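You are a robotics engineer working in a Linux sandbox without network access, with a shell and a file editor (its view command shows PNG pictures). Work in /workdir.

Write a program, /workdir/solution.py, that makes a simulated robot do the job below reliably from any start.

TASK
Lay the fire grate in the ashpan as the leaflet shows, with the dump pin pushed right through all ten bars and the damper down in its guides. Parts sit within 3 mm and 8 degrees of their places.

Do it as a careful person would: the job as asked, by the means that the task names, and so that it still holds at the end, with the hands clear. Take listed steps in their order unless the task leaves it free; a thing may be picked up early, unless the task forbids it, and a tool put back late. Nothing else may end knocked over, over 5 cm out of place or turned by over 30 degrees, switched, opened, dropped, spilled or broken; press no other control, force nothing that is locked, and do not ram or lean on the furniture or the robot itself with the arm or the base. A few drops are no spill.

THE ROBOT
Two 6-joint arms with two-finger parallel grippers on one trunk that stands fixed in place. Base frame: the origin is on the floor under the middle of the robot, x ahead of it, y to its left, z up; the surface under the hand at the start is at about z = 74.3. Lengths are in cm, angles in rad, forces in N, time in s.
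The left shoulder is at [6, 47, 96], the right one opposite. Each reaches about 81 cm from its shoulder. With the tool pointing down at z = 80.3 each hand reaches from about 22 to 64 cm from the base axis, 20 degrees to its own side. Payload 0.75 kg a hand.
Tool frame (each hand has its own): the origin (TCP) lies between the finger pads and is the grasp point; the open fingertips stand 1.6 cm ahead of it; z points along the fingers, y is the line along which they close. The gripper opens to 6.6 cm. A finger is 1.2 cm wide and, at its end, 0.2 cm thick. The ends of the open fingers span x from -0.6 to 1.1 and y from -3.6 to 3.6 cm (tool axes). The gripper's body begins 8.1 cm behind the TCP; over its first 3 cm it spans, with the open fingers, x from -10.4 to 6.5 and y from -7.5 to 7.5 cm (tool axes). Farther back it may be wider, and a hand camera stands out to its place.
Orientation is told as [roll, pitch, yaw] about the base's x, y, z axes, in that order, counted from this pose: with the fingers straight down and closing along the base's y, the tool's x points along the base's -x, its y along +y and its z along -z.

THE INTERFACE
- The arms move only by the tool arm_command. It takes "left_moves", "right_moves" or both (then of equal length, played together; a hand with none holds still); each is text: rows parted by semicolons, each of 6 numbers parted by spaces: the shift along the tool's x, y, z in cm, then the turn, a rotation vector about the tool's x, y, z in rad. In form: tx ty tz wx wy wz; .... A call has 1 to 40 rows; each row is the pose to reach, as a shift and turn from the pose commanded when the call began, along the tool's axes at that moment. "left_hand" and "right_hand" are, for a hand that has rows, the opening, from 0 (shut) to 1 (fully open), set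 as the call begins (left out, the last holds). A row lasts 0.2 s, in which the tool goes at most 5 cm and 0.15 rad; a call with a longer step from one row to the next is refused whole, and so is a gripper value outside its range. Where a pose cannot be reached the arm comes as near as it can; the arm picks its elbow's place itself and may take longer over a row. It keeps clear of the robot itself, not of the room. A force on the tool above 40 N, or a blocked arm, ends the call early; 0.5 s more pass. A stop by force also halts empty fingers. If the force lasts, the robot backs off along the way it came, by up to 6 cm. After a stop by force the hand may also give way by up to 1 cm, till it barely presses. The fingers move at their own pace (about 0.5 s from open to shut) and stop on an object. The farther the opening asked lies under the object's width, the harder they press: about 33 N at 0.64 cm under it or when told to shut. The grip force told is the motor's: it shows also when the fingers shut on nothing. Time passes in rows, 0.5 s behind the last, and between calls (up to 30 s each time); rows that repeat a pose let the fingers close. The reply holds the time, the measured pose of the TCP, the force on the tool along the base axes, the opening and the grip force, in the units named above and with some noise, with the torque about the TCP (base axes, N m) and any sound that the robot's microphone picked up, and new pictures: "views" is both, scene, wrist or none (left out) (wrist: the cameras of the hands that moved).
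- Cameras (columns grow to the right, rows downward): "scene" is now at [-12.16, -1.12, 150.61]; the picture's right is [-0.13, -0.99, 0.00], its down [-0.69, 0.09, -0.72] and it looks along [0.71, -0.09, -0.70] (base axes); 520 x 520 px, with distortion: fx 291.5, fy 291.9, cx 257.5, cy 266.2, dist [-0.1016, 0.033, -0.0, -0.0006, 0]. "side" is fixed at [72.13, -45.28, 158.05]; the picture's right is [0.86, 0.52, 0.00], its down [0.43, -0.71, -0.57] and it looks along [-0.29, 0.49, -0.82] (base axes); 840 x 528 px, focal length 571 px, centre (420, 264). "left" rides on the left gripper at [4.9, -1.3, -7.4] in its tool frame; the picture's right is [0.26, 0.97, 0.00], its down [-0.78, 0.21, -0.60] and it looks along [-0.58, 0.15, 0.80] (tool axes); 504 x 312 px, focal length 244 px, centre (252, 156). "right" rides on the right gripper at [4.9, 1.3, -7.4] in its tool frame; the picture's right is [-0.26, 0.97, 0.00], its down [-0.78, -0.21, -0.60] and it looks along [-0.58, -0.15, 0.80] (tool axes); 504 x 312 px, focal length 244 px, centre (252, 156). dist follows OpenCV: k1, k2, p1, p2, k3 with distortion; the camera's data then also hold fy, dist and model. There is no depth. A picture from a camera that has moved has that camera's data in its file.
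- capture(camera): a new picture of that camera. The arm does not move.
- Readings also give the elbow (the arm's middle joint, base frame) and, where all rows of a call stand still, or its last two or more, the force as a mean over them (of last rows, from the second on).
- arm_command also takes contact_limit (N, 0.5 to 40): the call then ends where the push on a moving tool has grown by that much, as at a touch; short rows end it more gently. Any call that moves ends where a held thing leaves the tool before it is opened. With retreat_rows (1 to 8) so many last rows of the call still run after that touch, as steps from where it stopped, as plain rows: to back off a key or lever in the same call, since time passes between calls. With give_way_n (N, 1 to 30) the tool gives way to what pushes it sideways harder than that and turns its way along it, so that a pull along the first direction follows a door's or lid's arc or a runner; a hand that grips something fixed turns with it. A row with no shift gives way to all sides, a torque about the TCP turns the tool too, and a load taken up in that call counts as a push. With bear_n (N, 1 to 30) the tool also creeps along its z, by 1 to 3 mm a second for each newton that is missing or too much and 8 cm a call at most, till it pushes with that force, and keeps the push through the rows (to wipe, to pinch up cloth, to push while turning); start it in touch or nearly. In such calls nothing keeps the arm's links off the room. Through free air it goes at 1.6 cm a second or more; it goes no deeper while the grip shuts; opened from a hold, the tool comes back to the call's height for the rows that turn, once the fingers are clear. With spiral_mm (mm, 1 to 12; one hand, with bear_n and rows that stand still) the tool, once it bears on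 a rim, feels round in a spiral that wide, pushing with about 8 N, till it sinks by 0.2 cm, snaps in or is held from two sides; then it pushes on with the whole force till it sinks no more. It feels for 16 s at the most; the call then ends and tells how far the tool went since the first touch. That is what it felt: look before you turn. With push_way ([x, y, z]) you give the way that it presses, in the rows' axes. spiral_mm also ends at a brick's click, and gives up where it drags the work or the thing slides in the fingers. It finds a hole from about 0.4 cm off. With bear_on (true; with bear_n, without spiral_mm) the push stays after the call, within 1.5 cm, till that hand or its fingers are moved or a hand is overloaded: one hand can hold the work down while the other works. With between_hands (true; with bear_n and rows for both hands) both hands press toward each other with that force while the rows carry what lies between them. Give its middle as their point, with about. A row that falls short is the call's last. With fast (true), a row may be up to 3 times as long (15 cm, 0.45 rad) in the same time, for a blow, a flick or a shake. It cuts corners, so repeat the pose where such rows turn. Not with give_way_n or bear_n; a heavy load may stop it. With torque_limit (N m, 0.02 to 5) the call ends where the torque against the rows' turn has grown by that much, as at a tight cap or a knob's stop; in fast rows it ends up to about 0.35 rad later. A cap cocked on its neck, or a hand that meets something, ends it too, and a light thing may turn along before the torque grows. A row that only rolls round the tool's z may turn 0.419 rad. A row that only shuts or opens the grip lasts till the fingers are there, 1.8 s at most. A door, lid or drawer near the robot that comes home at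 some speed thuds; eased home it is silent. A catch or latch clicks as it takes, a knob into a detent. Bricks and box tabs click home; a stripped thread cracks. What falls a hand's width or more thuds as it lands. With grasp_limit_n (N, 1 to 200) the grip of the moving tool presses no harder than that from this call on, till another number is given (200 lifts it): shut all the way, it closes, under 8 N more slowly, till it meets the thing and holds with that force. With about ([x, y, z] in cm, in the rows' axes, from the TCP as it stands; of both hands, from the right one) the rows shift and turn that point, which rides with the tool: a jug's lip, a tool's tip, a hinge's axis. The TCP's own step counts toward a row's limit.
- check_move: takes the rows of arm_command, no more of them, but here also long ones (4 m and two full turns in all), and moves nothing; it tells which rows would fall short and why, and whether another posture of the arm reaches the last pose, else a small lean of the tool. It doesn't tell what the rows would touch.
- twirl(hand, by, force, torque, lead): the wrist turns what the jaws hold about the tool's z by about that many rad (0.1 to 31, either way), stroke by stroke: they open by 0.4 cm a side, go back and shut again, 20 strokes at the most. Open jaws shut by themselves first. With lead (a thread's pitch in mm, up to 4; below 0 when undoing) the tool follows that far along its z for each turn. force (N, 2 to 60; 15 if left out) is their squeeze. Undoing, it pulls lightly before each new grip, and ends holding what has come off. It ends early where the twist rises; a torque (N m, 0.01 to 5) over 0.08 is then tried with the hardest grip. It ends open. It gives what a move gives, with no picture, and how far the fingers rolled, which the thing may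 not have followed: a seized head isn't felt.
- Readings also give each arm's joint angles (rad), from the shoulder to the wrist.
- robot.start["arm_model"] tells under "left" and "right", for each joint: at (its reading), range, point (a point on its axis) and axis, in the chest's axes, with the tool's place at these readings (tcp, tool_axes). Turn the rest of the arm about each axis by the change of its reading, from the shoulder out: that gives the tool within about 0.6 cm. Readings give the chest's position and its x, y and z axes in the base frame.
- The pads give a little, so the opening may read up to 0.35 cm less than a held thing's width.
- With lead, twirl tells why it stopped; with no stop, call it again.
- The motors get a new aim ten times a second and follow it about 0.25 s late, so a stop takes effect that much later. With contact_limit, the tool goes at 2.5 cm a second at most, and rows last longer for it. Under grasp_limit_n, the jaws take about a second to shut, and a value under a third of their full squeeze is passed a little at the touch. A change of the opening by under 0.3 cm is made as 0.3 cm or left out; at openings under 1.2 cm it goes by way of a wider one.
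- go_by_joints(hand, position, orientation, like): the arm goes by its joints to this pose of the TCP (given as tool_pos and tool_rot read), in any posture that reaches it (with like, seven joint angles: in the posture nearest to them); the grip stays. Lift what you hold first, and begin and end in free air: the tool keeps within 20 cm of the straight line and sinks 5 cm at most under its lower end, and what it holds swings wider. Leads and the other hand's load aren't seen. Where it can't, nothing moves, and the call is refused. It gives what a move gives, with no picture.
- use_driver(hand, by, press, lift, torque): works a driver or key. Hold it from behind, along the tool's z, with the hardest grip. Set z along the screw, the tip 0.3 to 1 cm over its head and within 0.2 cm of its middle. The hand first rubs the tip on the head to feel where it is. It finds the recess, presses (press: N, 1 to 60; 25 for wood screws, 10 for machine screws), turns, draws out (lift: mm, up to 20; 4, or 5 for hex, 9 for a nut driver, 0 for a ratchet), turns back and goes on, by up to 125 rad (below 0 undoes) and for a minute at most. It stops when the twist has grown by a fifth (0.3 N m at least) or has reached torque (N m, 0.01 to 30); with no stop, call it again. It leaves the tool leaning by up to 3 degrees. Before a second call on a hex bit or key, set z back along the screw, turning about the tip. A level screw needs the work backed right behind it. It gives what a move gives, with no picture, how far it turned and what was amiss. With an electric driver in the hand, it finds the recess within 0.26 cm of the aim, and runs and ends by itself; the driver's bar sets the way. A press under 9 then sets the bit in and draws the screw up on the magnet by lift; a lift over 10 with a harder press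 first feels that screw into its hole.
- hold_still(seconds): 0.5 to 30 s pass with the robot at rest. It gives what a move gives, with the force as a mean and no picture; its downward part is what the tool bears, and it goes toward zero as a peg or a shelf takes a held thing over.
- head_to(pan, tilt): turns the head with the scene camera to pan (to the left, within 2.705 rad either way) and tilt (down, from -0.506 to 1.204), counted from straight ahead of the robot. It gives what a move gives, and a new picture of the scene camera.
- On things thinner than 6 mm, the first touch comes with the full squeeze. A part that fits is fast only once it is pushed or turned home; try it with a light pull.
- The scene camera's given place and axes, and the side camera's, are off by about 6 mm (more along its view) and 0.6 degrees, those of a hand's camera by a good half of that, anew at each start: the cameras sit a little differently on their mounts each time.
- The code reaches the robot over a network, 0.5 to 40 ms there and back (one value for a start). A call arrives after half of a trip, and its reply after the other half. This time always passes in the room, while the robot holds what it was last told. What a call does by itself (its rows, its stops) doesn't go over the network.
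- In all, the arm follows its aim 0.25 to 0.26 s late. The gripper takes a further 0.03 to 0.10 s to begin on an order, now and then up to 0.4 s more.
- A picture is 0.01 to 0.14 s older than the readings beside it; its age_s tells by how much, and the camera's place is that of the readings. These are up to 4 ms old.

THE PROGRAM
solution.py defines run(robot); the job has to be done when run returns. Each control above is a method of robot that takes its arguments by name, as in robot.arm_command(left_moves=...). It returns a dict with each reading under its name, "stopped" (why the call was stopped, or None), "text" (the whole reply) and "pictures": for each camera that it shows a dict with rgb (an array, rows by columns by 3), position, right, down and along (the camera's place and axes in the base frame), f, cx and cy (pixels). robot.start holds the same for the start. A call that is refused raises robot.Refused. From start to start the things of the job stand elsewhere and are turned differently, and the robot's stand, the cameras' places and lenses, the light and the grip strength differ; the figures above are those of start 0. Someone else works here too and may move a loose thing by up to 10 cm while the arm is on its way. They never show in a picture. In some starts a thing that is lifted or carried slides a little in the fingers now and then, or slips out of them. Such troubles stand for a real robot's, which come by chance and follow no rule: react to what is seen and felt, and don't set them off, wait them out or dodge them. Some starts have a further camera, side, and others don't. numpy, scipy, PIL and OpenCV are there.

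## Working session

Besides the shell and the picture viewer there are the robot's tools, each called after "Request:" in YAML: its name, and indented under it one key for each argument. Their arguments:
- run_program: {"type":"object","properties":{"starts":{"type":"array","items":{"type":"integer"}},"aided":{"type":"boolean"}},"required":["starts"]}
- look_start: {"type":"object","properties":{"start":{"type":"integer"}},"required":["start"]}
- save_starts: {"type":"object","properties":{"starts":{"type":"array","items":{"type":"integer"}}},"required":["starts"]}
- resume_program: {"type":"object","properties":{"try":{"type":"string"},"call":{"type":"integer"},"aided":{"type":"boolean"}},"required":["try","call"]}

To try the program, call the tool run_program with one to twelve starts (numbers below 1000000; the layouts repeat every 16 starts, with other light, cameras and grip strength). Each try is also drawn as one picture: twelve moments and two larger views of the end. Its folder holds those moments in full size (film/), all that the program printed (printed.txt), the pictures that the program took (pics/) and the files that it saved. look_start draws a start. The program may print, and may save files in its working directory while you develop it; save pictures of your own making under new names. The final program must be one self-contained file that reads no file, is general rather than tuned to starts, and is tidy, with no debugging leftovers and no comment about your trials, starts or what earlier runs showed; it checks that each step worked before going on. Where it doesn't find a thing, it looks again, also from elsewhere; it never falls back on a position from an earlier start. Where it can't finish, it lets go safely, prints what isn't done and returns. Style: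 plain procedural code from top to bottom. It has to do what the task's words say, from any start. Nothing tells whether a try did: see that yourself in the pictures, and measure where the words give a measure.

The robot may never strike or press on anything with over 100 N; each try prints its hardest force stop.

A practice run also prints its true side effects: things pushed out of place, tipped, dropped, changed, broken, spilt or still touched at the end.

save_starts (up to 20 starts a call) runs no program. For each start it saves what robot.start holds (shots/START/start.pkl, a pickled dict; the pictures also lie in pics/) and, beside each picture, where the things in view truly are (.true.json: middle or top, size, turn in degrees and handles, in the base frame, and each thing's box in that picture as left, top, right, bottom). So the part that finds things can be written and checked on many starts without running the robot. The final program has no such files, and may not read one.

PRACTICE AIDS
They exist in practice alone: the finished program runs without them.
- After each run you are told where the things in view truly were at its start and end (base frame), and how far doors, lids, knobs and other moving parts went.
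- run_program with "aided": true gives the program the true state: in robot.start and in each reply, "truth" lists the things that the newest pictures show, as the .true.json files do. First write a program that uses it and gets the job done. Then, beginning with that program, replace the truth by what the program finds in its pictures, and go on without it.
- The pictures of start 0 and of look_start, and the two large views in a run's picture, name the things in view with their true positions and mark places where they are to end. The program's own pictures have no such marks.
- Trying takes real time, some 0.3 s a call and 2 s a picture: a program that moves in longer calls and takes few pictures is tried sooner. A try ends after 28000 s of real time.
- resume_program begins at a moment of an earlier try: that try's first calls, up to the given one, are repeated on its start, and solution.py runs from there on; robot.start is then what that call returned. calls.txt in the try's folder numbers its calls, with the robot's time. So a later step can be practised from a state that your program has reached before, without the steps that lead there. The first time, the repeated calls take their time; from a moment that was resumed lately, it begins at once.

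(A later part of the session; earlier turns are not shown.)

```bash
cd /workdir; cat src/g_grips.py src/h_skills.py
```

```text
# ---------------------------------------------------------------- grips and plans


def grips_across(closing, heading, points, leans, width, spare, cost, short=0.0):
    """Grips that close along one axis of a part, the fingertips at one of the points.

    The fingers come along heading, turned about the closing axis by one of the leans (degrees).
    Each point is its place and what that adds to the cost. Spare is the opening beyond the width,
    and short how far from the point the tips may come to rest on what the part lies on.
    """
    grips = []
    for (point, extra), lean, way in product(points, np.radians(leans), BOTH):
        along = turn(closing * lean) @ heading
        axes = np.c_[np.cross(closing * way, along), closing * way, along]
        grips.append(Record(tool=pose(point, axes) @ pose(-TIP), width=width, opening=width + spare,
                            cost=cost + extra + 0.6 * lean ** 2, short=short, failed=[]))
    return grips


def spots(axis, offsets, rest):
    return [(axis * offset + rest, 0.12 * offset ** 2) for offset in offsets]


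LEANS = (-52, -45, -38, -30, -20, -10, 0, 10, 20, 30, 38, 45, 52)


def bar_grips():
    offsets = (-4.8, -4, -3, -2, -1, 0, 1, 2, 3, 4, 4.8)
    grips = grips_across(Y, -Z, spots(X, offsets, 0.25 * Z), LEANS, 0.8, 1.5, 0)
    grips += grips_across(Y, Z, spots(X, (-4, -2.5, 0, 2.5, 4), -0.1 * Z), LEANS[::2], 0.75, 1.5, 2)
    for side in BOTH:
        for depth, leans in ((0.4, (-10, 0, 10)), (0.2, (-38, -24, 24, 38))):
            grips += grips_across(Z, side * Y, spots(X, offsets[1::2], depth * side * Y), leans,
                                  2.4, 1.0, 2.8 - 2 * depth, 0.4)
    return grips


def bearer_grips():
    teeth = np.array([-2, -1, 0, 1, 2]) * NOTCH_PITCH
    grips = grips_across(X, -Z, spots(Y, teeth, -0.5 * Z), LEANS, 0.6, 1.6, 0)
    grips += grips_across(X, Z, spots(Y, teeth[::2], -0.6 * Z), LEANS[::2], 0.6, 1.6, 2)
    for height, leans in ((0.9, LEANS[3:-3]), (1.05, LEANS[:3] + LEANS[-3:])):
        grips += grips_across(Y, -Z, spots(Y, teeth, height * Z), leans, 2 * NOTCH_PITCH + 0.7, 0.65, 2)
    for side in BOTH:
        for depth, leans in ((0.35, (-10, 0, 10)), (0.15, (-38, -24, 24, 38))):
            grips += grips_across(Z, side * X, spots(Y, teeth, depth * side * X), leans,
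                                  3.8, 1.0, 2.8 - 2 * depth, 0.4)
    return grips


def pin_grips():
    grips = []
    for roll in np.arange(24) * np.pi / 12:
        closing, heading = turn(Y * roll) @ X, turn(Y * roll) @ -Z
        grips += grips_across(closing, heading, [(0.45 * heading - 10 * Y, 0)],
                              (10, 20, 30, 40), 1.6, 1.4, 0, 0.15)
        grips += grips_across(closing, heading, [(0.3 * heading - 3.5 * Y, 0)],
                              (-40, -20, 0, 20), 0.48, 1.5, 2, 0.15)
    return grips


def damper_grips():
    grips = grips_across(X, -Z, spots(Y, (-3, -1.8, 1.8, 3), 1.1 * Z), LEANS, 0.3, 1.7, 0.5)
    grips += grips_across(X, Z, spots(Y, (-2, 2), -1.0 * Z), LEANS[::2], 0.3, 1.7, 2)
    for roll in np.arange(24) * np.pi / 12:
        closing, heading = turn(X * roll) @ Y, turn(X * roll) @ -Z
        grips += grips_across(closing, heading, [(0.6 * Z - 1.4 * X + 0.7 * heading, 0)],
                              (0, -15, -30, -45, -58), 1.4, 1.5, 0)
        grips += grips_across(closing, X, [(0.6 * Z - 0.9 * X, 0)], (0,), 1.4, 1.5, 1)[:1]
    for side in BOTH:
        offsets = (-4, -2, 0, 2, 4)
        grips += grips_across(Z, side * X, spots(Y, offsets, 0.55 * side * X), LEANS[::2], 4.4, 1.2, 2)
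        for tilt in (-0.14, 0.14):
            closing, heading = turn(Y * tilt) @ Z, turn(Y * tilt) @ X * side
            grips += grips_across(closing, heading, spots(Y, offsets, 0.55 * heading), (-10, 0, 10),
                                  4.4, 0.9, 4.5, 0.5)
    return grips


def possible(kind, grips):
    """The grips in which the open hand is clear of the part itself."""
    return [grip for grip in grips if gap(
        finger_bodies(grip.tool, grip.opening) + [(HANDS[side], grip.tool) for side in BOTH],
        [(SHAPES[kind], np.eye(4))], 0.1) >= 0.1]


GRIPS = {kind: possible(kind, grips) for kind, grips in dict(
    bar=bar_grips(), bearer=bearer_grips(), pin=pin_grips(), damper=damper_grips()).items()}

# The seats in the pan's frame, and where each kind of part hovers before it goes in.
SEATS = dict(bearer=[pose((x, 0, 4.07)) for x in (4, -4)],
             bar=[pose((0, side * (k + 0.5) * NOTCH_PITCH, 5.77)) for side in BOTH for k in range(5)],
             pin=[pose((0, 0.2, 5.78))], damper=[pose((-6.97, 0, 2.7))])
HOVER = dict(bearer=5.0 * Z, bar=3.0 * Z, pin=-21.5 * Y, damper=4.6 * Z - 0.8 * X)
STANDOFF = 3.0  # how far back from a grip the fingers wait and look
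RELEASE_SPARE = 0.55
HAND_OVER_COST = 4


def backed(tool, distance):
    return tool @ pose(-Z * distance)


def releases(kind):
    """The poses, in a seat's frame, in which a part may be let go, each with its cost."""
    if kind == "pin":
        return [(turned(Y * roll), 0) for roll in np.arange(24) * np.pi / 12]
    if kind == "damper":
        return [(pose(Z * 0.1), 0), (pose(Z * 2.4), 0.5)]
    heights = (0.15,) if kind == "bearer" else (0.25, 0.55)
    rolls = (0,) if kind == "bearer" else (0, -0.13, 0.13)
    return [(pose(Z * height, turn(X * roll) @ turn(Z * yaw)), height + 15 * abs(roll))
            for height, roll, yaw in product(heights, rolls, (0, np.pi))]


def crowding(arm, tools, opening, around):
    """A cost for the lack of room round the hand at these poses: inf where it would touch."""
    fingers = gap([body for tool in tools for body in finger_bodies(tool, opening)], around, 0.35)
    if fingers < 0.04:
        return np.inf
    hand = gap([(HANDS[arm.side], tool) for tool in tools], around, 1.5)
    return np.inf if hand < 0.4 else 5 * (0.35 - fingers) + 1.5 * (1.5 - hand)


def reach_cost(arm, tools):
    """The strain at the worst of the poses; inf if the wrist would have to flip between them."""
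    joints = np.array([joints_for(arm, tool) for tool in tools])
    if np.abs(np.diff(joints, axis=0)).max() > 1.5:
        return np.inf
    return max(strain(arm, tool) for tool in tools)


def pick_choices(job, thing):
    """The hands and grips that reach the part, with their costs. A held part has just its own."""
    if thing.on in job.arms:
        grip = Record(**{**vars(thing.on.grip), "tool": inverse(in_hand(thing))})
        return [Record(arm=thing.on, grip=grip, cost=0, roll=thing.on.joints[5], crowding=0)]
    choices, place = [], place_of(job, thing)
    for arm, grip in product(job.arms, GRIPS[thing.kind]):
        tool = place @ grip.tool
        if tool[2, 2] < -0.45:
            cost = reach_cost(arm, [tool, backed(tool, STANDOFF), raised(tool, 4)]) + grip.cost
            roll = joints_for(arm, tool)[5]
            cost += 0.15 * abs(roll) + 2 * grip.failed.count(thing.name)
            choices.append(Record(arm=arm, grip=grip, cost=cost, roll=roll, crowding=None))
    return [choice for choice in choices if choice.cost < np.inf]


def pick_crowding(job, thing, pick):
    """The cost of the lack of room for a pick. Where there is little, the hand opens less."""
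    if pick.crowding is None:
        grip, tool = pick.grip, place_of(job, thing) @ pick.grip.tool
        tools = [backed(tool, back) for back in (grip.short, 1, 2, STANDOFF)]
        pick.crowding, pick.opening = min(
            (crowding(pick.arm, tools, opening, obstacles(job, thing)) + extra, opening)
            for opening, extra in ((grip.opening, 0), (min(grip.opening, grip.width + 0.8), 1)))
    return pick.crowding


def way_in(job, kind, seat, release, grip):
    """The tool's poses from the hover to where it lets go."""
    frame = place_of(job, job.pan) @ seat
    hover = pose(HOVER[kind], release[:3, :3])
    return [frame @ nudged(hover, between(hover, release) * share) @ grip.tool for share in (0, 0.5, 1)]


def put_choices(job, kind, seat, arm, grip):
    """The releases that the arm can reach with this grip, with their costs."""
    choices = []
    for release, cost in releases(kind):
        if (release @ grip.tool)[2, 2] < -0.5:
            tools = way_in(job, kind, seat, release, grip)
            cost += reach_cost(arm, tools + [backed(tools[-1], STANDOFF)]) + 0.3 * (1 + tools[-1][2, 2])
            choices.append(Record(arm=arm, grip=grip, release=release, cost=cost,
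                                  roll=joints_for(arm, tools[-1])[5]))
    return [choice for choice in choices if choice.cost < np.inf]


def put_crowding(job, thing, seat, put):
    tools = way_in(job, thing.kind, seat, put.release, put.grip)
    return crowding(put.arm, tools + [backed(tools[-1], 1)], put.grip.width + RELEASE_SPARE,
                    obstacles(job, thing))


def meeting_cost(job, thing, plan):
    """Choose the pose in the air at which the part passes from one hand to the other."""
    giver, taker, given, taken = plan.pick.arm, plan.put.arm, plan.pick.grip, plan.put.grip
    coming = [body for back in (0, 1.5, STANDOFF, 2 * STANDOFF)
              for body in hand_bodies(taker, backed(taken.tool, back), taken.opening)]
    apart = gap(hand_bodies(giver, given.tool, given.opening), coming, 2)
    if apart < 0.8:
        return np.inf
    up = -unit(given.tool[:3, 2] + taken.tool[:3, 2])
    left = unit(given.tool[:3, 2] - taken.tool[:3, 2]) * giver.side
    best = np.inf
    for yaw, pitch, roll in product((0, -0.5, 0.5), (-0.25, -0.6, 0.15), (0, -0.25, 0.25)):
        axes = turn(Z * yaw) @ turn(Y * pitch) @ turn(X * roll) @ np.array([np.cross(left, up), left, up])
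        lowest = (thing.shape.dots @ axes[2]).min()
        place = pose((-4, -0.7 * job.board[1, 3], max(12, 9.5 - lowest)), axes)
        cost = 0.3 * (abs(yaw) + abs(roll)) + sum(
            reach_cost(arm, [backed(place @ grip.tool, back) for back in (0, 2 * STANDOFF)])
            + 4 * max(0, (place @ grip.tool)[2, 2] + 0.5) for arm, grip in ((giver, given), (taker, taken)))
        if cost < best:
            best, plan.meeting = cost, place
    return best + 1.5 * (2 - apart)


def cheapest(choices, extra_cost):
    """The choice whose cost and extra cost are least together. The extra is slow to reckon."""
    best, feasible = None, 0
    for choice in sorted(choices, key=lambda c: c.cost):
        if choice.cost >= (best.cost if best else np.inf) or feasible >= 40:
            break
        choice.cost += extra_cost(choice)
        feasible += choice.cost < np.inf
        if choice.cost < (best.cost if best else np.inf):
            best = choice
    return best


def plan_for(job, thing, seat):
    """The best way to bring the part to the seat, by one hand or from hand to hand, or None."""
    def crowded(plan):
        cost = pick_crowding(job, thing, plan.pick)
        return cost + put_crowding(job, thing, seat, plan.put) if cost < np.inf else cost

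    picks = pick_choices(job, thing)
    direct = cheapest([Record(pick=pick, put=put, cost=pick.cost + put.cost + 0.3 * abs(pick.roll - put.roll))
                       for pick in picks
                       for put in put_choices(job, thing.kind, seat, pick.arm, pick.grip)], crowded)
    if direct and direct.cost < HAND_OVER_COST + 3:
        return direct
    picks = [pick for pick in picks if pick_crowding(job, thing, pick) < np.inf]
    puts = [cheapest(put_choices(job, thing.kind, seat, arm, grip),
                     lambda put: put_crowding(job, thing, seat, put))
            for arm, grip in product(job.arms, GRIPS[thing.kind])
            if any(pick.arm is not arm for pick in picks)]
    pairs = [Record(pick=pick, put=put,
                    cost=pick.cost + pick.crowding + put.cost + put.grip.cost + HAND_OVER_COST)
             for pick in picks for put in puts if put and put.arm is not pick.arm
             and -0.65 < pick.grip.tool[:3, 2] @ put.grip.tool[:3, 2] < 0.55]
    handed = cheapest(pairs, lambda plan: meeting_cost(job, thing, plan))
    return min(filter(None, (direct, handed)), key=lambda plan: plan.cost, default=None)


# ---------------------------------------------------------------- handling

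ON_THE_BOARD = spread((0.3, 0.3, 0.05), (0.01, 0.01, 0.03))
SLIPPED = spread((0.6, 0.03, 0.6), (0.08, 0.25, 0.03))


def spot(job, eyes, thing, doubt):
    """Look for a part near where it should be, once more with this much more doubt if need be.
    False, and the part counts as lost, if the pictures show that it isn't there."""
    views, errors, covariance = [snap(job, arm) for arm in eyes], job.errors.copy(), job.covariance
    for extra, needed in ((0 * doubt, SEEN), (doubt, SEEN + 0.1)):
        job.errors[:], job.covariance = errors, covariance.copy()
        loosen(job, thing, extra)
        absorb(job, views)
        if thing.shown < 20 or thing.share >= needed:
            return True
    thing.lost = True
    return False


def gripping(arm):
    return max(arm.grip.width - 0.45, 0.08) < arm.opening < arm.grip.width + 0.3


def holding(job, eyes, thing):
    """Whether the part is still in its hand, and the arm free. Measures its place there anew."""
    return gripping(thing.on) and not thing.on.halted and spot(job, eyes, thing, SLIPPED)


def grasp(job, thing, arm, grip, opening):
    """Close the hand on a part that lies or is held out. If that fails, the hand backs off."""
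    def goal(back):
        return backed(place_of(job, thing) @ grip.tool, back)

    def fail():
        set_opening(job, arm, opening)
        glide(job, arm, backed(tool_pose(arm), STANDOFF))
        grip.failed.append(thing.name)
        return False

    offered = thing.on in job.arms
    backs = [2 * STANDOFF] * offered + [STANDOFF, 1.4, 0]
    if not travel(job, arm, goal(backs[0]), opening):
        grip.failed.append(thing.name)
        return False
    for back in backs[1:]:
        if not spot(job, [arm], thing, SLIPPED if offered else ON_THE_BOARD):
            return fail()
        glide(job, arm, goal(back))
        settle(job, arm, goal(back) @ pose(TIP), pose(TIP),
               (0.12 + 0.1 * back, 0.12, 0.12 + 0.2 * back + grip.short, 0.03, 0.05, 0.02))
    if arm.halted:
        return fail()
    set_opening(job, arm, 0)
    arm.grip = grip
    if not gripping(arm):
        thing.lost = True
        return fail()
    pinched = pose(apply(grip.tool, TIP))
    ideal, found = inverse(grip.tool) @ pinched, inverse(tool_pose(arm)) @ place_of(job, thing) @ pinched
    held = nudged(ideal, between(ideal, found) * (1, 0, 1, 0, 1, 0)) @ inverse(pinched)
    set_place(job, thing, tool_pose(arm) @ held, arm, spread((0.12, 0.03, 0.12), (0.02, 0.04, 0.01)))
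    return True


def lift(job, thing):
    arm, place = thing.on, place_of(job, thing)
    height = next((height for height in (4, 6, 8)
                   if gap([(thing.shape, raised(place, height))], obstacles(job), 1.2) >= 1.2), 10)
    glide(job, arm, raised(tool_pose(arm), height), 0.6)
    loosen(job, thing, CARRIED)
    return holding(job, [arm], thing)


def carry(job, thing, goal):
    return travel(job, thing.on, goal @ inverse(in_hand(thing)))


def steer(job, thing, goal, tolerance=None, point=(0, 0, 0)):
    """Bring the held part straight to the goal, and a point of it within the tolerances, if any."""
    arm, held = thing.on, in_hand(thing)
    if glide(job, arm, goal @ inverse(held)) and tolerance is not None:
        settle(job, arm, goal @ pose(point), held @ pose(point), tolerance)


def let_go(job, thing, place, on):
    """Open the hand a little and back it off. The part is then expected at this place."""
    arm = thing.on
    set_opening(job, arm, max(arm.opening + 0.2 + RELEASE_SPARE, 1.3))
    set_place(job, thing, place, on, spread(0.12, 0.02))
    glide(job, arm, backed(tool_pose(arm), STANDOFF), 0.6)


def hand_over(job, thing, plan):
    giver, taker, grip = plan.pick.arm, plan.put.arm, plan.put.grip
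    park(job, taker)
    if not (carry(job, thing, plan.meeting) and holding(job, [giver], thing)
            and grasp(job, thing, taker, grip, grip.opening)):
        return False
    set_opening(job, giver, giver.grip.opening)
    glide(job, giver, backed(tool_pose(giver), 2 * STANDOFF), 0.6)
    loosen(job, thing, CARRIED)
    return holding(job, [giver, taker], thing)


def set_down(job, thing):
    """Lay a held part on a free patch of the board. There it has to be found anew."""
    def crowded(choice):
        room = gap([(thing.shape, raised(choice.place, 0.7))], around, 0.9)
        tools = [backed(choice.place @ tool, back) for back in (0, STANDOFF)]
        return np.inf if room < 0.2 else 4 * (0.9 - room) + crowding(arm, tools, arm.opening + 1, around)

    arm, tool, around = thing.on, inverse(in_hand(thing)), obstacles(job)
    axes = place_of(job, thing)[:3, :3]
    length = axes[:, thing.shape.half.argmax()]
    level = Rotation.align_vectors(unit(length * (1, 1, 0)), length)[0].as_matrix() @ axes
    heading = np.arctan2(length[1], length[0])
    choices = []
    for x, y, yaw, up, lean in product((-12.5, -9.5, 0, 9.5), range(-20, 21, 5), range(4), (0.2, 0.6), (level, axes)):
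        place = pose((x, y, up - (thing.shape.dots @ lean[2]).min()), turn(Z * (yaw * np.pi / 2 - heading)) @ lean)
        if (np.abs(apply(place, thing.shape.dots)[:, :2]) < (15, 26)).all():
            cost = reach_cost(arm, [place @ tool, raised(place @ tool, 5)]) + 3 * up + 3 * (lean is axes)
            choices.append(Record(place=place, cost=cost + 0.1 * np.linalg.norm(place[:2, 3])))
    best = cheapest(choices, crowded)
    if best is None or not carry(job, thing, raised(best.place, 4)):
        return False
    steer(job, thing, best.place)
    let_go(job, thing, place_of(job, thing), None)
    thing.lost = True
    return True


def post_watcher(job, arm, target, wish, tools):
    """Bring the free hand's camera to watch the other at work. Gives the cameras to use."""
    watcher = other(job, arm)
    around = obstacles(job) + [body for tool in [*tools, tool_pose(arm)]
                               for body in laden_bodies(job, arm, joints_for(arm, tool))]
    for distance in (27, 32, 38):
        post = vantage(job, watcher, apply(place_of(job, job.pan), target), wish, distance, around, 3.5)
        if post is not None:
            there = np.abs(miss(watcher, post)).max() < 0.5 and watcher.opening > 6
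            if there or travel(job, watcher, post, FULL_OPENING):
                return [watcher, arm]
    park(job, watcher)
    return [arm]


# Where a part hovers over its seat, where it is aimed, within what tolerances, and how far from
# the front the other hand watches.
STATIONS = dict(
    bearer=(5.0 * Z, 3.3 * Z, (0.07, 0.15, 0.2, 0.025, 0.04, 0.01), 0.55),
    bar=(3.2 * Z, 1.9 * Z, (0.15, 0.1, 0.2, 0.04, 0.025, 0.02), 0.1),
    damper=(4.8 * Z - X, 4.5 * Z - 0.35 * X, (0.15, 0.1, 0.2, 0.015, 0.03, 0.008), 0.35))


def lower_in(job, thing, seat, release):
    """Set a held bearer, bar or damper down into its seat. The damper feels its way down the
    pan's front wall, which leads it behind the lips of the guides."""
    def goal(shift):
        return place_of(job, job.pan) @ seat @ pose(shift, release[:3, :3])

    def height():
        return between(goal(release[:3, 3]), place_of(job, thing))[2]

    arm, (hover, aim, tolerance, ahead) = thing.on, STATIONS[thing.kind]
    tools = [goal(shift) @ inverse(in_hand(thing)) for shift in (hover + 3 * Z, 0 * Z)]
    if not carry(job, thing, goal(hover)):
        return False
    eyes = post_watcher(job, arm, (seat[0, 3], 0, 5.5), (ahead, -0.8 * arm.side, -0.6), tools)
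    for _ in range(3):
        for _ in range(3):
            if not holding(job, eyes, thing):
                return False
            if np.all(np.abs(between(place_of(job, thing), goal(aim))) < 1.5 * np.array(tolerance)):
                break
            steer(job, thing, goal(aim), tolerance)
        trail = arm.trail
        if thing.kind == "damper":
            steer(job, thing, goal(4.3 * Z + 0.15 * X) @ turned(-0.04 * Y))
            steer(job, thing, goal(2.9 * Z + 0.1 * X) @ turned(-0.03 * Y))
            if not holding(job, eyes, thing):
                return False
        steer(job, thing, goal(release[:3, 3]))
        for limit in (1.5, 1.0, 0.6):
            if 0.15 < height() < limit:
                steer(job, thing, goal(release[:3, 3]))
        if not holding(job, eyes, thing):
            return False
        if height() < 0.5:
            let_go(job, thing, place_of(job, job.pan) @ seat @ turned(Z * turn_of(release[:3, :3])[2]), job.pan)
            return spot(job, eyes, thing, spread(0.5, 0.1))
        arm.trail = trail
        glide(job, arm, raised(tool_pose(arm), hover[2] - height() - release[2, 3]))
        loosen(job, thing, CARRIED)
    return False


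PIN_POINT = 10.9 * Y
PIN_ENTRY = -9.0 * Y  # the first hole, from the pin's seat


def threaded(job, thing, seat):
    """Whether the pin's point has entered the hole in the pan's wall."""
    here = inverse(place_of(job, job.pan) @ seat) @ place_of(job, thing)
    hole = apply(inverse(here), PIN_ENTRY)
    return thing.kind == "pin" and here[1, 1] > 0.9 and np.hypot(*hole[::2]) < 0.6 and hole[1] < 10.9


def push_pin(job, thing, seat, release):
    """Push the held pin through the pan's walls and the bars until its knob meets the wall.
    Where it catches, it is drawn back a little and tried with its point led another way."""
    def goal(short, wiggle=0 * Y):
        return (place_of(job, job.pan) @ seat @ pose(PIN_ENTRY, turn(wiggle))
                @ pose(-PIN_ENTRY - Y * short, release[:3, :3]))

    def lack():
        return between(place_of(job, thing), goal(0))[:3] @ goal(0)[:3, 1]

    def watched():
        if not threaded(job, thing, seat):
            return holding(job, eyes, thing)
        absorb(job, [snap(job, eye) for eye in eyes])
        return gripping(arm) and not arm.halted

    arm, begun = thing.on, threaded(job, thing, seat)
    if begun:
        axes = goal(0)[:3, :3].T @ place_of(job, thing)[:3, :3]
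        release = release @ turned(Y * np.arctan2(axes[0, 2], axes[2, 2]))
    elif not carry(job, thing, goal(22)):
        return False
    eyes = post_watcher(job, arm, (0, -13, 6), (0.3, -0.6, -0.7),
                        [goal(short) @ inverse(in_hand(thing)) for short in (22, 10, 0)])
    for short in () if begun else (21.3, 20.6, 20.6):
        if not holding(job, eyes, thing):
            return False
        steer(job, thing, goal(short), (0.08, 0.2, 0.08, 0.012, 1, 0.012), PIN_POINT)
    stalls, wiggle, home = 0, 0 * Y, False
    while not home and watched():
        before, trail = lack(), arm.trail
        short = max(before - 2.2, 0.9) if before > 1.8 else -0.3 - 0.1 * thing.failures
        steer(job, thing, goal(short, wiggle))
        home = short < 0 and lack() < 0.6
        if home:
            relax(job, arm, trail)
        elif lack() > (before + short) / 2:
            stalls, arm.trail = stalls + 1, trail
            wiggle = 0.02 * (X * np.cos(2.4 * stalls) + Z * np.sin(2.4 * stalls))
            steer(job, thing, goal(lack() + 0.8, wiggle) if stalls < 8 else goal(22))
            if stalls == 8:
                return False
    if not threaded(job, thing, seat):
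        return False
    let_go(job, thing, goal(0) if home else place_of(job, thing), job.pan)
    if home:
        set_place(job, thing, goal(0), job.pan, spread((0.04, 0.4, 0.04), 0.003))
    look_at(job, arm, apply(place_of(job, thing), -PIN_POINT), (0.6, 0, -0.8), 17)
    return spot(job, eyes, thing, spread((0.1, 1, 0.3), 0.05))
```

```bash
cd /workdir; cat src/z_run.py devtail.py lib.py ed.py resume.py v1.py v2.py u4.py sv.py tmp/r1.py
```

```text
# ---------------------------------------------------------------- the job


def survey(job, arm, distance):
    """Look at the hand's half of the board from several sides. That shows the arm's errors, and
    which parts aren't in their holders."""
    side = arm.side
    views = [look_at(job, arm, target, wish, distance + more, UNKNOWN_ROOM, 3.0) for target, wish, more in (
        ((-5, -14 * side, 1), (0.6, 0, -0.8), 6), ((-11, -10 * side, 1), (-0.1, 0.6 * side, -0.8), 0),
        ((0, -4 * side, 3), (0.2, 0.7 * side, -0.7), 0), ((7, -16 * side, 1), (0.7, 0, -0.7), 1),
        ((-3, -20 * side, 1), (0.4, 0.4 * side, -0.8), -1))]
    views = [view for view in views if view]
    if len(views) < 3 or not any(calibrate_mount(job, arm, views) > 0.85 for _ in range(3)):
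        return False
    now, doubt = arm.joints, job.covariance.copy()
    for last_round in (False, False, True):
        job.covariance, counts = doubt.copy(), 0
        for view in views:
            arm.joints = view.joints
            fade_rest(job, arm, np.ones(6))
            absorb(job, [view])
            counts += np.array([(t.shown, t.shown * t.share) for t in job.things])
        for thing, (shown, met) in zip(job.things, counts):
            thing.credit = 0
            if last_round and thing.pose[1, 3] * side < 3 and shown > 40 and met < 0.62 * shown:
                thing.lost = True
    arm.joints = now
    print(arm.name, " ".join(f"{t.name.split()[1]}:{met / max(shown, 1):.2f}/{shown:.0f}" for t, (shown, met) in zip(job.things, counts)))
    return sum(view.taken for view in views) >= 3


def set_up(job):
    """Find the board, and survey it with both hands' cameras."""
    for pan, tilt in ((0, 0.9), (0.25, 0.75), (-0.25, 1.05)):
        board = find_board(job.robot.head_to(pan=pan, tilt=tilt)["pictures"]["scene"])
        if board is not None:
            break
    else:
        return False
    place_kit(job, board)
    for arm in job.arms:
        reset_command(job, arm)
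    for arm in job.arms:
        follow(job, arm, joint_path(arm, [arm.joints, parked(arm)]), FULL_OPENING)
    for arm in job.arms:
        free_arm(job, arm)
        if not (survey(job, arm, 24) or free_arm(job, arm) or survey(job, arm, 28)):
            return False
        park(job, arm)
    return True


def free_arm(job, arm):
    """Raise a hand clear that was stopped or still holds a part, and know its command again."""
    if arm.halted or load_of(job, arm) and tool_pose(arm)[2, 3] < 14:
        arm.halted = False
        glide(job, arm, raised(tool_pose(arm), 5))
        arm.halted = False
    if arm.adrift and (load_of(job, arm) is None and park(job, arm) or tool_pose(arm)[2, 3] > 13):
        reset_command(job, arm)


def seat_of(job, thing):
    """The number of the seat that the part lies in, or None."""
    if thing.lost or thing.on in job.arms:
        return None
    for number, seat in enumerate(SEATS[thing.kind]):
        here = inverse(place_of(job, job.pan) @ seat) @ place_of(job, thing)
        alike = dict(pin=here[1, 1], damper=min(here[1, 1], here[2, 2])).get(
            thing.kind, min(abs(here[1, 1]), here[2, 2]))
        if np.linalg.norm(here[:3, 3]) < 0.27 and alike > np.cos(0.125):
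            return number
    return None


def open_seats(job):
    """The seats that are still empty, in the leaflet's order, each with its kind of part."""
    taken = {(thing.kind, seat_of(job, thing)) for thing in job.things[1:]}
    return [(kind, seat) for kind, seats in SEATS.items() for number, seat in enumerate(seats)
            if (kind, number) not in taken]


def take_stock(job):
    """Free the arms, and search for the parts that slipped or are no longer where they were."""
    for arm in job.arms:
        load = load_of(job, arm)
        if load and not gripping(arm):
            set_place(job, load, place_of(job, load), None, ON_THE_BOARD)
            load.lost = True
        free_arm(job, arm)
    covered = any(thing.kind == "bar" and thing.on is job.pan for thing in job.things)
    for thing in job.things:
        if thing.credit < -25 and not (covered and thing.kind == "bearer"):
            thing.lost = True
    for thing in job.things:
        if thing.lost and not thing.missing:
            mark(job, "search", thing.name)
            found = search(job, thing)
            thing.missing = not found and thing.on not in job.arms
            print("search", thing.name, found, between(np.eye(4), place_of(job, thing)), [(round(f.score), f.shown, round(float(f.gap), 2)) for f in sorted(job.fits, key=lambda f: -f.score)[:4]])
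            if not found and thing.on in job.arms:
                set_down(job, thing)
            if found and thing is not job.pan and seat_of(job, thing) is not None:
                set_place(job, thing, place_of(job, thing), job.pan, spread(0.05, 0.01))


def choose_part(job, kind, seat):
    """The part to lay in this seat, and the plan for it. One that is held or lies on the pan
    goes first; then those on the seat's side of the board."""
    def in_the_way(thing):
        dots = apply(inverse(place_of(job, job.pan)) @ place_of(job, thing), thing.shape.dots)
        return thing.on in job.arms or (np.abs(dots[:, :2]) < (6.7, 9)).all(1).any()

    near = Y * 12 * np.sign(seat[1, 3] or job.board[1, 3])
    loose = [t for t in job.things if t.kind == kind and not t.lost and seat_of(job, t) is None]
    loose.sort(key=lambda t: (t.on not in job.arms, not in_the_way(t),
                              np.linalg.norm(place_of(job, t)[:3, 3] - near) + 4 * t.failures))
    best = None, None
    for thing in loose:
        plan = plan_for(job, thing, seat)
        if plan and (best[1] is None or plan.cost < best[1].cost - 1):
            best = thing, plan
        if thing.on in job.arms or best[1] and (best[1].cost < 6 or in_the_way(best[0])):
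            break
    return best


def lay(job, thing, seat, plan):
    """Carry out a plan, checking every step."""
    if thing.on not in job.arms:
        pick, begun = plan.pick, threaded(job, thing, seat)
        if other(job, pick.arm).opening < 6:
            park(job, other(job, pick.arm))
        if not (grasp(job, thing, pick.arm, pick.grip, pick.opening) and (begun or lift(job, thing))):
            return False
        mark(job, thing.name, "lifted")
        revised = plan_for(job, thing, seat)
        if revised and (revised.put.arm is pick.arm or plan.put.arm is not pick.arm):
            plan = revised
    if plan.put.arm is not thing.on and not hand_over(job, thing, plan):
        return False
    put_in = push_pin if thing.kind == "pin" else lower_in
    return put_in(job, thing, seat, plan.put.release) and seat_of(job, thing) is not None


def assemble(job):
    """Fill the seats in order until a last look round shows them all filled, or too much fails."""
    failures, inspected = 0, False
    while failures < 16:
        take_stock(job)
        mark(job, "stock")
        if not open_seats(job):
            if inspected:
                return
            for y in (-6, 6):
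                views_round(job, apply(place_of(job, job.pan), (-2, y, 5)), 24, 2)
            inspected = True
            continue
        kind, seat = open_seats(job)[0]
        thing, plan = choose_part(job, kind, seat)
        held = next((t for t in job.things if t.on in job.arms), None)
        inspected = False
        if held and (held is not thing or held.failures % 3 == 2):
            held.failures += 1
            failures += not set_down(job, held)
            print("set down", held.name)
        elif plan is None:
            print("no plan", kind)
            failures += 6
            for thing in job.things:
                if thing.kind == kind and seat_of(job, thing) is None:
                    thing.lost, thing.missing = True, False
        else:
            ok = lay(job, thing, seat, plan)
            print(thing.name, ok, round(plan.cost, 1), plan.pick.arm.name[0] + plan.put.arm.name[0], between(seat, in_hand(thing))[:3].round(2) if thing.on is job.pan else "")
            if not ok:
                failures, thing.failures = failures + 1, thing.failures + 1


def run(robot):
    job = new_job(robot)
    if not set_up(job):
        print("Not done: the kit's board could not be made out, so nothing was laid.")
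        return
    assemble(job)
    wind_up(job)


def wind_up(job):
    for arm in job.arms:
        free_arm(job, arm)
        load = load_of(job, arm)
        if load and not set_down(job, load):
            steer(job, load, raised(place_of(job, load), -gap([(load.shape, place_of(job, load))], obstacles(job), 20)))
            let_go(job, load, place_of(job, load), None)
    for arm in job.arms:
        free_arm(job, arm)
        park(job, arm)
    missing = [kind for kind, _ in open_seats(job)]
    if missing:
        print("Not done, still to be put in:",
              ", ".join(f"{kind} x {missing.count(kind)}" for kind in SEATS if kind in missing))
    else:
        print("The grate is laid, the pin pushed through and the damper down.")


# ---- development wrapper
import pickle, time, traceback, inspect, base64, zlib
np.set_printoptions(precision=3, suppress=True, linewidth=220)
RESUME = None
_D = Record(log=[], trace=[], snaps={}, job=None, truth=[], kit=None, n=-1, views=[], moves=[], t0=time.process_time(), last=None, limit=760)
def _freeze(job):
    def ref(o): return None if o is None else o.name
    skip = ('errors', 'shape', 'on', 'holds')
    return dict(errors=job.errors.copy(), covariance=job.covariance.astype(np.float32),
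                rest={k: v for k, v in vars(job).items() if k in ('board', 'clutter')}, drift=job.board_drift[:48, :48].astype(np.float32) if hasattr(job, 'board_drift') else None,
                arms=[pickle.loads(pickle.dumps({k: v for k, v in vars(a).items() if k not in skip})) for a in job.arms],
                things=[dict(pickle.loads(pickle.dumps({k: v for k, v in vars(t).items() if k not in skip})), on=ref(t.on)) for t in job.things])
def _thaw(state, robot=None):
    job = Record(robot=robot, dice=np.random.default_rng(0), errors=state['errors'].copy(), covariance=state['covariance'].astype(float) + 1e-10 * np.eye(len(state['errors'])), **state['rest'])
    job.arms = [Record(**a) for a in pickle.loads(pickle.dumps(state['arms']))]; job.things = [Record(**t) for t in pickle.loads(pickle.dumps(state['things']))]
    named = {o.name: o for o in job.arms + job.things}
    for o in job.arms + job.things: o.errors = job.errors[o.slot]
    for t in job.things: t.shape, t.on = SHAPES[t.kind], named.get(t.on)
    job.pan = job.things[0]; job.board_drift = 0 * job.covariance
    if state.get('drift') is not None: job.board_drift[:48, :48] = state['drift']
    for a in job.arms: vars(a).setdefault('halted', False)
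    for t in job.things: vars(t).setdefault('credit', 0); vars(t).setdefault('failures', 0); vars(t).setdefault('missing', False)
    return job
def _stack():
    f = inspect.currentframe(); out = []
    while f:
        n = f.f_code.co_name
        if f.f_globals is globals() and n[0] not in '_<' and n not in ('run', 'send', 'snap', 'look', 'follow', 'call'): out.append(n)
        f = f.f_back
    return '/'.join(out[::-1][-3:])
def _say(*a): _D.trace.append(' '.join(map(str, (_D.n,) + a)))
def _tru(t, p):
    if _D.kit is None or not _D.truth: return ''
    name = {'bar': 'fire bar', 'bearer': 'notched bearer', 'pin': 'dump pin', 'damper': 'damper', 'pan': 'ashpan'}[t.kind]
    c = apply(p, t.shape.middle if t.kind in ('pan', 'damper') else np.zeros(3))
    C = [np.array(x['centre']) - _D.kit - c for x in _D.truth if x['name'] == name]
    return 'truth-est %s' % min(C, key=np.linalg.norm).round(2) if C else ''
def _wrap(robot):
    def method(name):
        def call(**kw):
            _D.n += 1
            if _D.n > _D.limit: raise SystemExit
            try:
                r = getattr(robot, name)(**kw)
            except robot.Refused as e:
                _D.log.append(dict(name=name, kw=kw, refused=str(e))); _say('REFUSED', name, str(e)); raise
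            small = dict(r); small['pictures'] = {c: dict(p, rgb=cv2.imencode('.png', p['rgb'])[1]) for c, p in r.get('pictures', {}).items()}
            _D.log.append(dict(name=name, kw=kw, r=small)); _D.last = r
            if r.get('truth'): _D.truth = r['truth']
            if r.get('stopped') or r.get('sound'): _say('EVENT', name, r.get('stopped'), r.get('sound'))
            return r
        return call
    B = [x for x in robot.start.get('truth', []) if x['name'] == 'grate kit board']
    if B: _D.kit = np.r_[B[0]['centre'][:2], 75.5]
    return Record(start=robot.start, Refused=robot.Refused, **{n: method(n) for n in ('arm_command', 'capture', 'head_to', 'go_by_joints', 'hold_still', 'check_move')})
def _patch():
    G = globals(); _nj, _fo, _so, _sn, _ab = new_job, follow, set_opening, snap, absorb
    def _new_job(robot): _D.job = _nj(robot); return _D.job
    def _follow(job, arm, path, *a, **k):
        j0, c0 = arm.joints, arm.command
        ok = _fo(job, arm, path, *a, **k); r = _D.last
        if not len(path): return ok
        _D.moves.append(dict(arm=arm.name, j0=j0, c0=c0, j1=arm.joints, c1=arm.command, path=np.array(path), ok=ok, load=getattr(load_of(job, arm), 'kind', None), where=_stack()))
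        _say(arm.name[0], _stack(), len(path), 'tip', apply(tool_pose(arm), TIP).round(2), 'miss', miss(arm, tool_pose(arm, path[-1]))[:3].round(2), ((path[-1] - arm.joints) * 1e3).round().astype(int), 'o', arm.opening, 't', r['t'], '' if ok else ('STOP', [v for k, v in r.items() if 'reach' in k]))
        return ok
    def _set_opening(job, arm, o, *a, **k):
        ok = _so(job, arm, o, *a, **k)
        _say(arm.name[0], _stack(), 'open', round(o, 2), '->', arm.opening, 'force', _D.last[arm.name + '_finger_force'])
        return ok
    def _snap(job, arm, *a):
        v = _sn(job, arm, *a); v.n = _D.n; return v
    def _absorb(job, views):
        state = _freeze(job); B = [tool_pose(v.arm) for v in views]; P = [place_of(job, t) for t in job.things]; H = {t.name: in_hand(t) for t in job.things if t.on in job.arms}
        res = _ab(job, views); first = len(_D.views)
        for view in views:
            _D.views.append(dict(n=view.n, at=_D.n, arm=view.arm.name, state=state, group=list(range(first, first + len(views))), pixels=view.marks.pixels.astype(np.float32), met=view.met))
        _say(''.join(v.arm.name[0] for v in views), _stack(), 'LOOK', views[0].n, '#%d' % first, '' if all(v.taken for v in views) else 'NOT TAKEN', *[miss(v.arm, b)[:3].round(2) * -1 for v, b in zip(views, B)],
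             ' '.join('%s%s:%d/%d' % ('!' if t.share < SEEN else '', t.name.split()[1], t.share * 100, t.shown) for t in job.things if t.shown >= 20))
        for t, old in zip(job.things, P):
            p = place_of(job, t)
            if t.name in H: _say('      held', t.name, 'at', between(np.eye(4), p), 'change', between(H[t.name], in_hand(t)), _tru(t, p))
            elif not t.lost and np.linalg.norm(between(old, p) * (1, 1, 1, 6, 6, 6)) > 0.08 and t.shown >= 20: _say('      moved', t.name, 'to', between(np.eye(4), p), _tru(t, p))
        return res
    G.update(new_job=_new_job, follow=_follow, set_opening=_set_opening, snap=_snap, absorb=_absorb)
def mark(job, *text):
    _D.snaps[_D.n] = _freeze(job); _say('MARK', *text, 'cpu', round(time.process_time() - _D.t0))
_run = run
def run(robot):
    _patch()
    try:
        if RESUME:
            _D.n, state, _D.kit = pickle.loads(zlib.decompress(base64.b64decode(RESUME))); _D.log = [None] * (_D.n + 1)
            kit = _D.kit; w = _wrap(robot); _D.kit = kit; _D.job = _thaw(state, w); _D.last = robot.start; resumed(_D.job)
        else:
            _run(_wrap(robot))
    except (Exception, SystemExit):
        print(traceback.format_exc())
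    if _D.job: mark(_D.job, 'end')
    open('trace.txt', 'w').write('\n'.join(_D.trace) + '\n')
    pickle.dump(dict(start=robot.start, log=_D.log, views=_D.views, snaps=_D.snaps, kit=_D.kit, moves=_D.moves), open('log.pkl', 'wb'))
# dev: load the sources as one namespace
import glob,pickle,sys,time
_src=''.join(open(f).read() for f in sorted(glob.glob('/workdir/src/*.py')))
open('/workdir/tmp/all.py','w').write(_src)
exec(compile(_src,'/workdir/tmp/all.py','exec'))
np.set_printoptions(precision=3,suppress=True,linewidth=200)
BOARD={0:(46,0),1:(46,0),2:(46,-5),3:(51,-5),4:(56,5),5:(46,0),6:(46,-5),7:(46,5),8:(46,-5),9:(46,0),10:(46,-5),11:(51,-5),12:(46,5),13:(46,0),14:(46,0),15:(46,5)}
def overlay(view,scale=2):
    im=cv2.resize(view.rgb[...,::-1],None,fx=scale,fy=scale,interpolation=cv2.INTER_CUBIC)
    if hasattr(view,'marks'):
        for p,m in zip(view.marks.pixels,view.met):
            cv2.circle(im,tuple(int(round(v)) for v in ((p+0.5)*scale-0.5)*4),5,(0,255,0) if m else (0,0,255),-1,cv2.LINE_AA,2)
    return np.ascontiguousarray(im[::-1,::-1])
def sheet(ims,path,cols=2):
    ims=list(ims)
    while len(ims)%cols: ims.append(ims[0]*0)
    cv2.imwrite(path,np.vstack([np.hstack(ims[i:i+cols]) for i in range(0,len(ims),cols)]))
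_t=open('/workdir/devtail.py').read(); exec(_t[_t.index('def _freeze'):_t.index('def _stack')])
_C={}
def load(run):
    if run not in _C: _C.clear(); _C[run]=pickle.load(open(f'/workdir/runs/{run}/log.pkl','rb'))
    return _C[run]
def picture(run,n):
    p=list(load(run)['log'][n]['r']['pictures'].values())[0]; return dict(p,rgb=cv2.imdecode(p['rgb'],1))
def restore(run,i):
    V=load(run)['views'][i]; job=_thaw(V['state']); arm=[a for a in job.arms if a.name==V['arm']][0]
    view=view_of(picture(run,V['n'])); view.arm,view.joints,view.opening,view.taken=arm,arm.joints,arm.opening,False
    return job,view
def at_mark(run,n): return _thaw(load(run)['snaps'][n])
def scores(job): return ' '.join('%s%s:%d/%d'%('!' if t.share<SEEN else '',t.name.split()[1],t.share*100,t.shown) for t in job.things if t.shown>=20)
def restore_all(run,ids):
    job=_thaw(load(run)['views'][ids[0]]['state']); views=[]
    for i in ids:
        V=load(run)['views'][i]; arm=[a for a in job.arms if a.name==V['arm']][0]
        view=view_of(picture(run,V['n'])); view.arm,view.joints,view.opening,view.taken=arm,arm.joints,arm.opening,False; views.append(view)
    return job,views
def truth_off(run,n,t,p):
    D=load(run); T=D['log'][n]['r'].get('truth',[])+D['log'][n-1]['r'].get('truth',[])
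    name={'bar':'fire bar','bearer':'notched bearer','pin':'dump pin','damper':'damper','pan':'ashpan'}[t.kind]
    c=apply(p,t.shape.middle if t.kind in('pan','damper') else np.zeros(3))
    C=[np.array(x['centre'])-D['kit']-c for x in T if x['name']==name]
    return min(C,key=np.linalg.norm).round(2) if C and D['kit'] is not None else None
def sub(p,a,b,n=1):
    p='/workdir/src/'+p; s=open(p).read(); assert s.count(a)>=1,(p,a); open(p,'w').write(s.replace(a,b) if n==0 else s.replace(a,b,n))
def tail(p,a,b):
    p='/workdir/src/'+p; s=open(p).read(); open(p,'w').write(s[:s.index(a)]+b)
def span(p,a,z,b):
    p='/workdir/src/'+p; s=open(p).read(); i=s.index(a); j=s.index(z,i); open(p,'w').write(s[:i]+b+s[j:])
# dev: resume.py RUN CALL file-with-def-resumed : builds solution.py that goes on from that mark
import sys,pickle,zlib,base64,os
os.system('./build.sh')
D=pickle.load(open(f'runs/{sys.argv[1]}/log.pkl','rb')); n=int(sys.argv[2])
blob=base64.b64encode(zlib.compress(pickle.dumps((n,D['snaps'][n],D['kit'])))).decode()
s=open('solution.py').read().replace('RESUME = None','RESUME = "%s"'%blob)+'\n'+open(sys.argv[3]).read()
open('solution.py','w').write(s)
from lib import *
run,n=sys.argv[1],int(sys.argv[2]); job=at_mark(run,n); thing=job.things[int(sys.argv[3])]; seat=SEATS[thing.kind][0]
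print(between(np.eye(4),place_of(job,thing)), thing.lost, thing.on and thing.on.name)
picks=pick_choices(job,thing); print(len(picks),'picks')
ok=[p for p in picks if pick_crowding(job,thing,p)<np.inf]; print(len(ok),'uncrowded')
for p in sorted(ok,key=lambda p:p.cost+p.crowding)[:40]: print(p.arm.name,round(p.cost,1),round(p.crowding,1),'w',p.grip.width,'head',p.grip.tool[:3,2],'close',p.grip.tool[:3,1],'tip',apply(p.grip.tool,TIP), len(put_choices(job,thing.kind,seat,p.arm,p.grip)))
puts=[cheapest(put_choices(job,thing.kind,seat,arm,grip),lambda put:put_crowding(job,thing,seat,put)) for arm,grip in product(job.arms,GRIPS[thing.kind])]
puts=[p for p in puts if p]; print(len(puts),'puts')
for p in sorted(puts,key=lambda p:p.cost)[:70]: print(p.arm.name,round(p.cost,1),'w',p.grip.width,'head',p.grip.tool[:3,2],'close',p.grip.tool[:3,1],'tip',apply(p.grip.tool,TIP),p.release[2,3])
from lib import *
# dev: re-absorb a sample of logged views and tell shares and errors against the truth
S=[];E=[];t0=time.time()
for run,step in [a.split(':') for a in sys.argv[1:]]:
    D=load(run); groups=sorted({tuple(V['group']) for V in D['views']})[30::int(step)]
    for g in groups:
        job,views=restore_all(run,list(g)); absorb(job,views)
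        for t in job.things:
            if t.shown>=30: S.append((t.kind,t.share))
            if t.on in job.arms:
                e=truth_off(run,D['views'][g[0]]['at'],t,place_of(job,t))
                if e is not None and t.share>0.5: E.append(e)
for k in SHAPES:
    s=np.array([b for a,b in S if a==k])
    if len(s): print(k,len(s),s.mean().round(3),np.percentile(s,[1,5,25]).round(2))
print(len(E),np.sqrt((np.array(E)**2).mean(0)),round(time.time()-t0))
from lib import *
run=sys.argv[1]; ims=[]
for a in sys.argv[2:]:
    ids=list(map(int,a.split(',')))
    for seed in range(3):
        job,views=restore_all(run,ids); job.dice=np.random.default_rng(seed)
        H={t.name:in_hand(t) for t in job.things if t.on in job.arms}; t0=time.time()
        absorb(job,views)
        print(ids,scores(job),[v.taken for v in views],round(time.time()-t0,2))
        for t in job.things:
            if t.name in H: print('    ',between(np.eye(4),place_of(job,t)),between(H[t.name],in_hand(t)))
    ims+=[overlay(v,1.6) for v in views]
sheet(ims,'tmp/m.png',2)
# dev: sv.py RUN scale cols ids... : overlays of looks (#ids of the trace; cN = raw picture of call N)
import sys,pickle,cv2,numpy as np
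D=pickle.load(open(f'runs/{sys.argv[1]}/log.pkl','rb')); scale=float(sys.argv[2]); cols=int(sys.argv[3]); ims=[]
for i in sys.argv[4:]:
    V=dict(n=int(i[1:]),pixels=None) if i[0]=='c' else D['views'][int(i)]
    p=list(D['log'][V['n']]['r']['pictures'].values())[0]
    im=cv2.resize(cv2.imdecode(p['rgb'],1)[...,::-1],None,fx=scale,fy=scale,interpolation=cv2.INTER_CUBIC)
    if V['pixels'] is not None:
        for q,m in zip(V['pixels'],V['met']): cv2.circle(im,tuple(int(round(v)) for v in ((q+0.5)*scale-0.5)*4),4,(0,255,0) if m else (0,0,255),-1,cv2.LINE_AA,2)
    im=np.ascontiguousarray(im[::-1,::-1]); cv2.putText(im,i,(5,16),0,0.5,(0,255,255),1); ims.append(im)
while len(ims)%cols: ims.append(ims[0]*0)
cv2.imwrite('tmp/m.png',np.vstack([np.hstack(ims[i:i+cols]) for i in range(0,len(ims),cols)]))
def resumed(job):
    assemble(job)
    wind_up(job)
```

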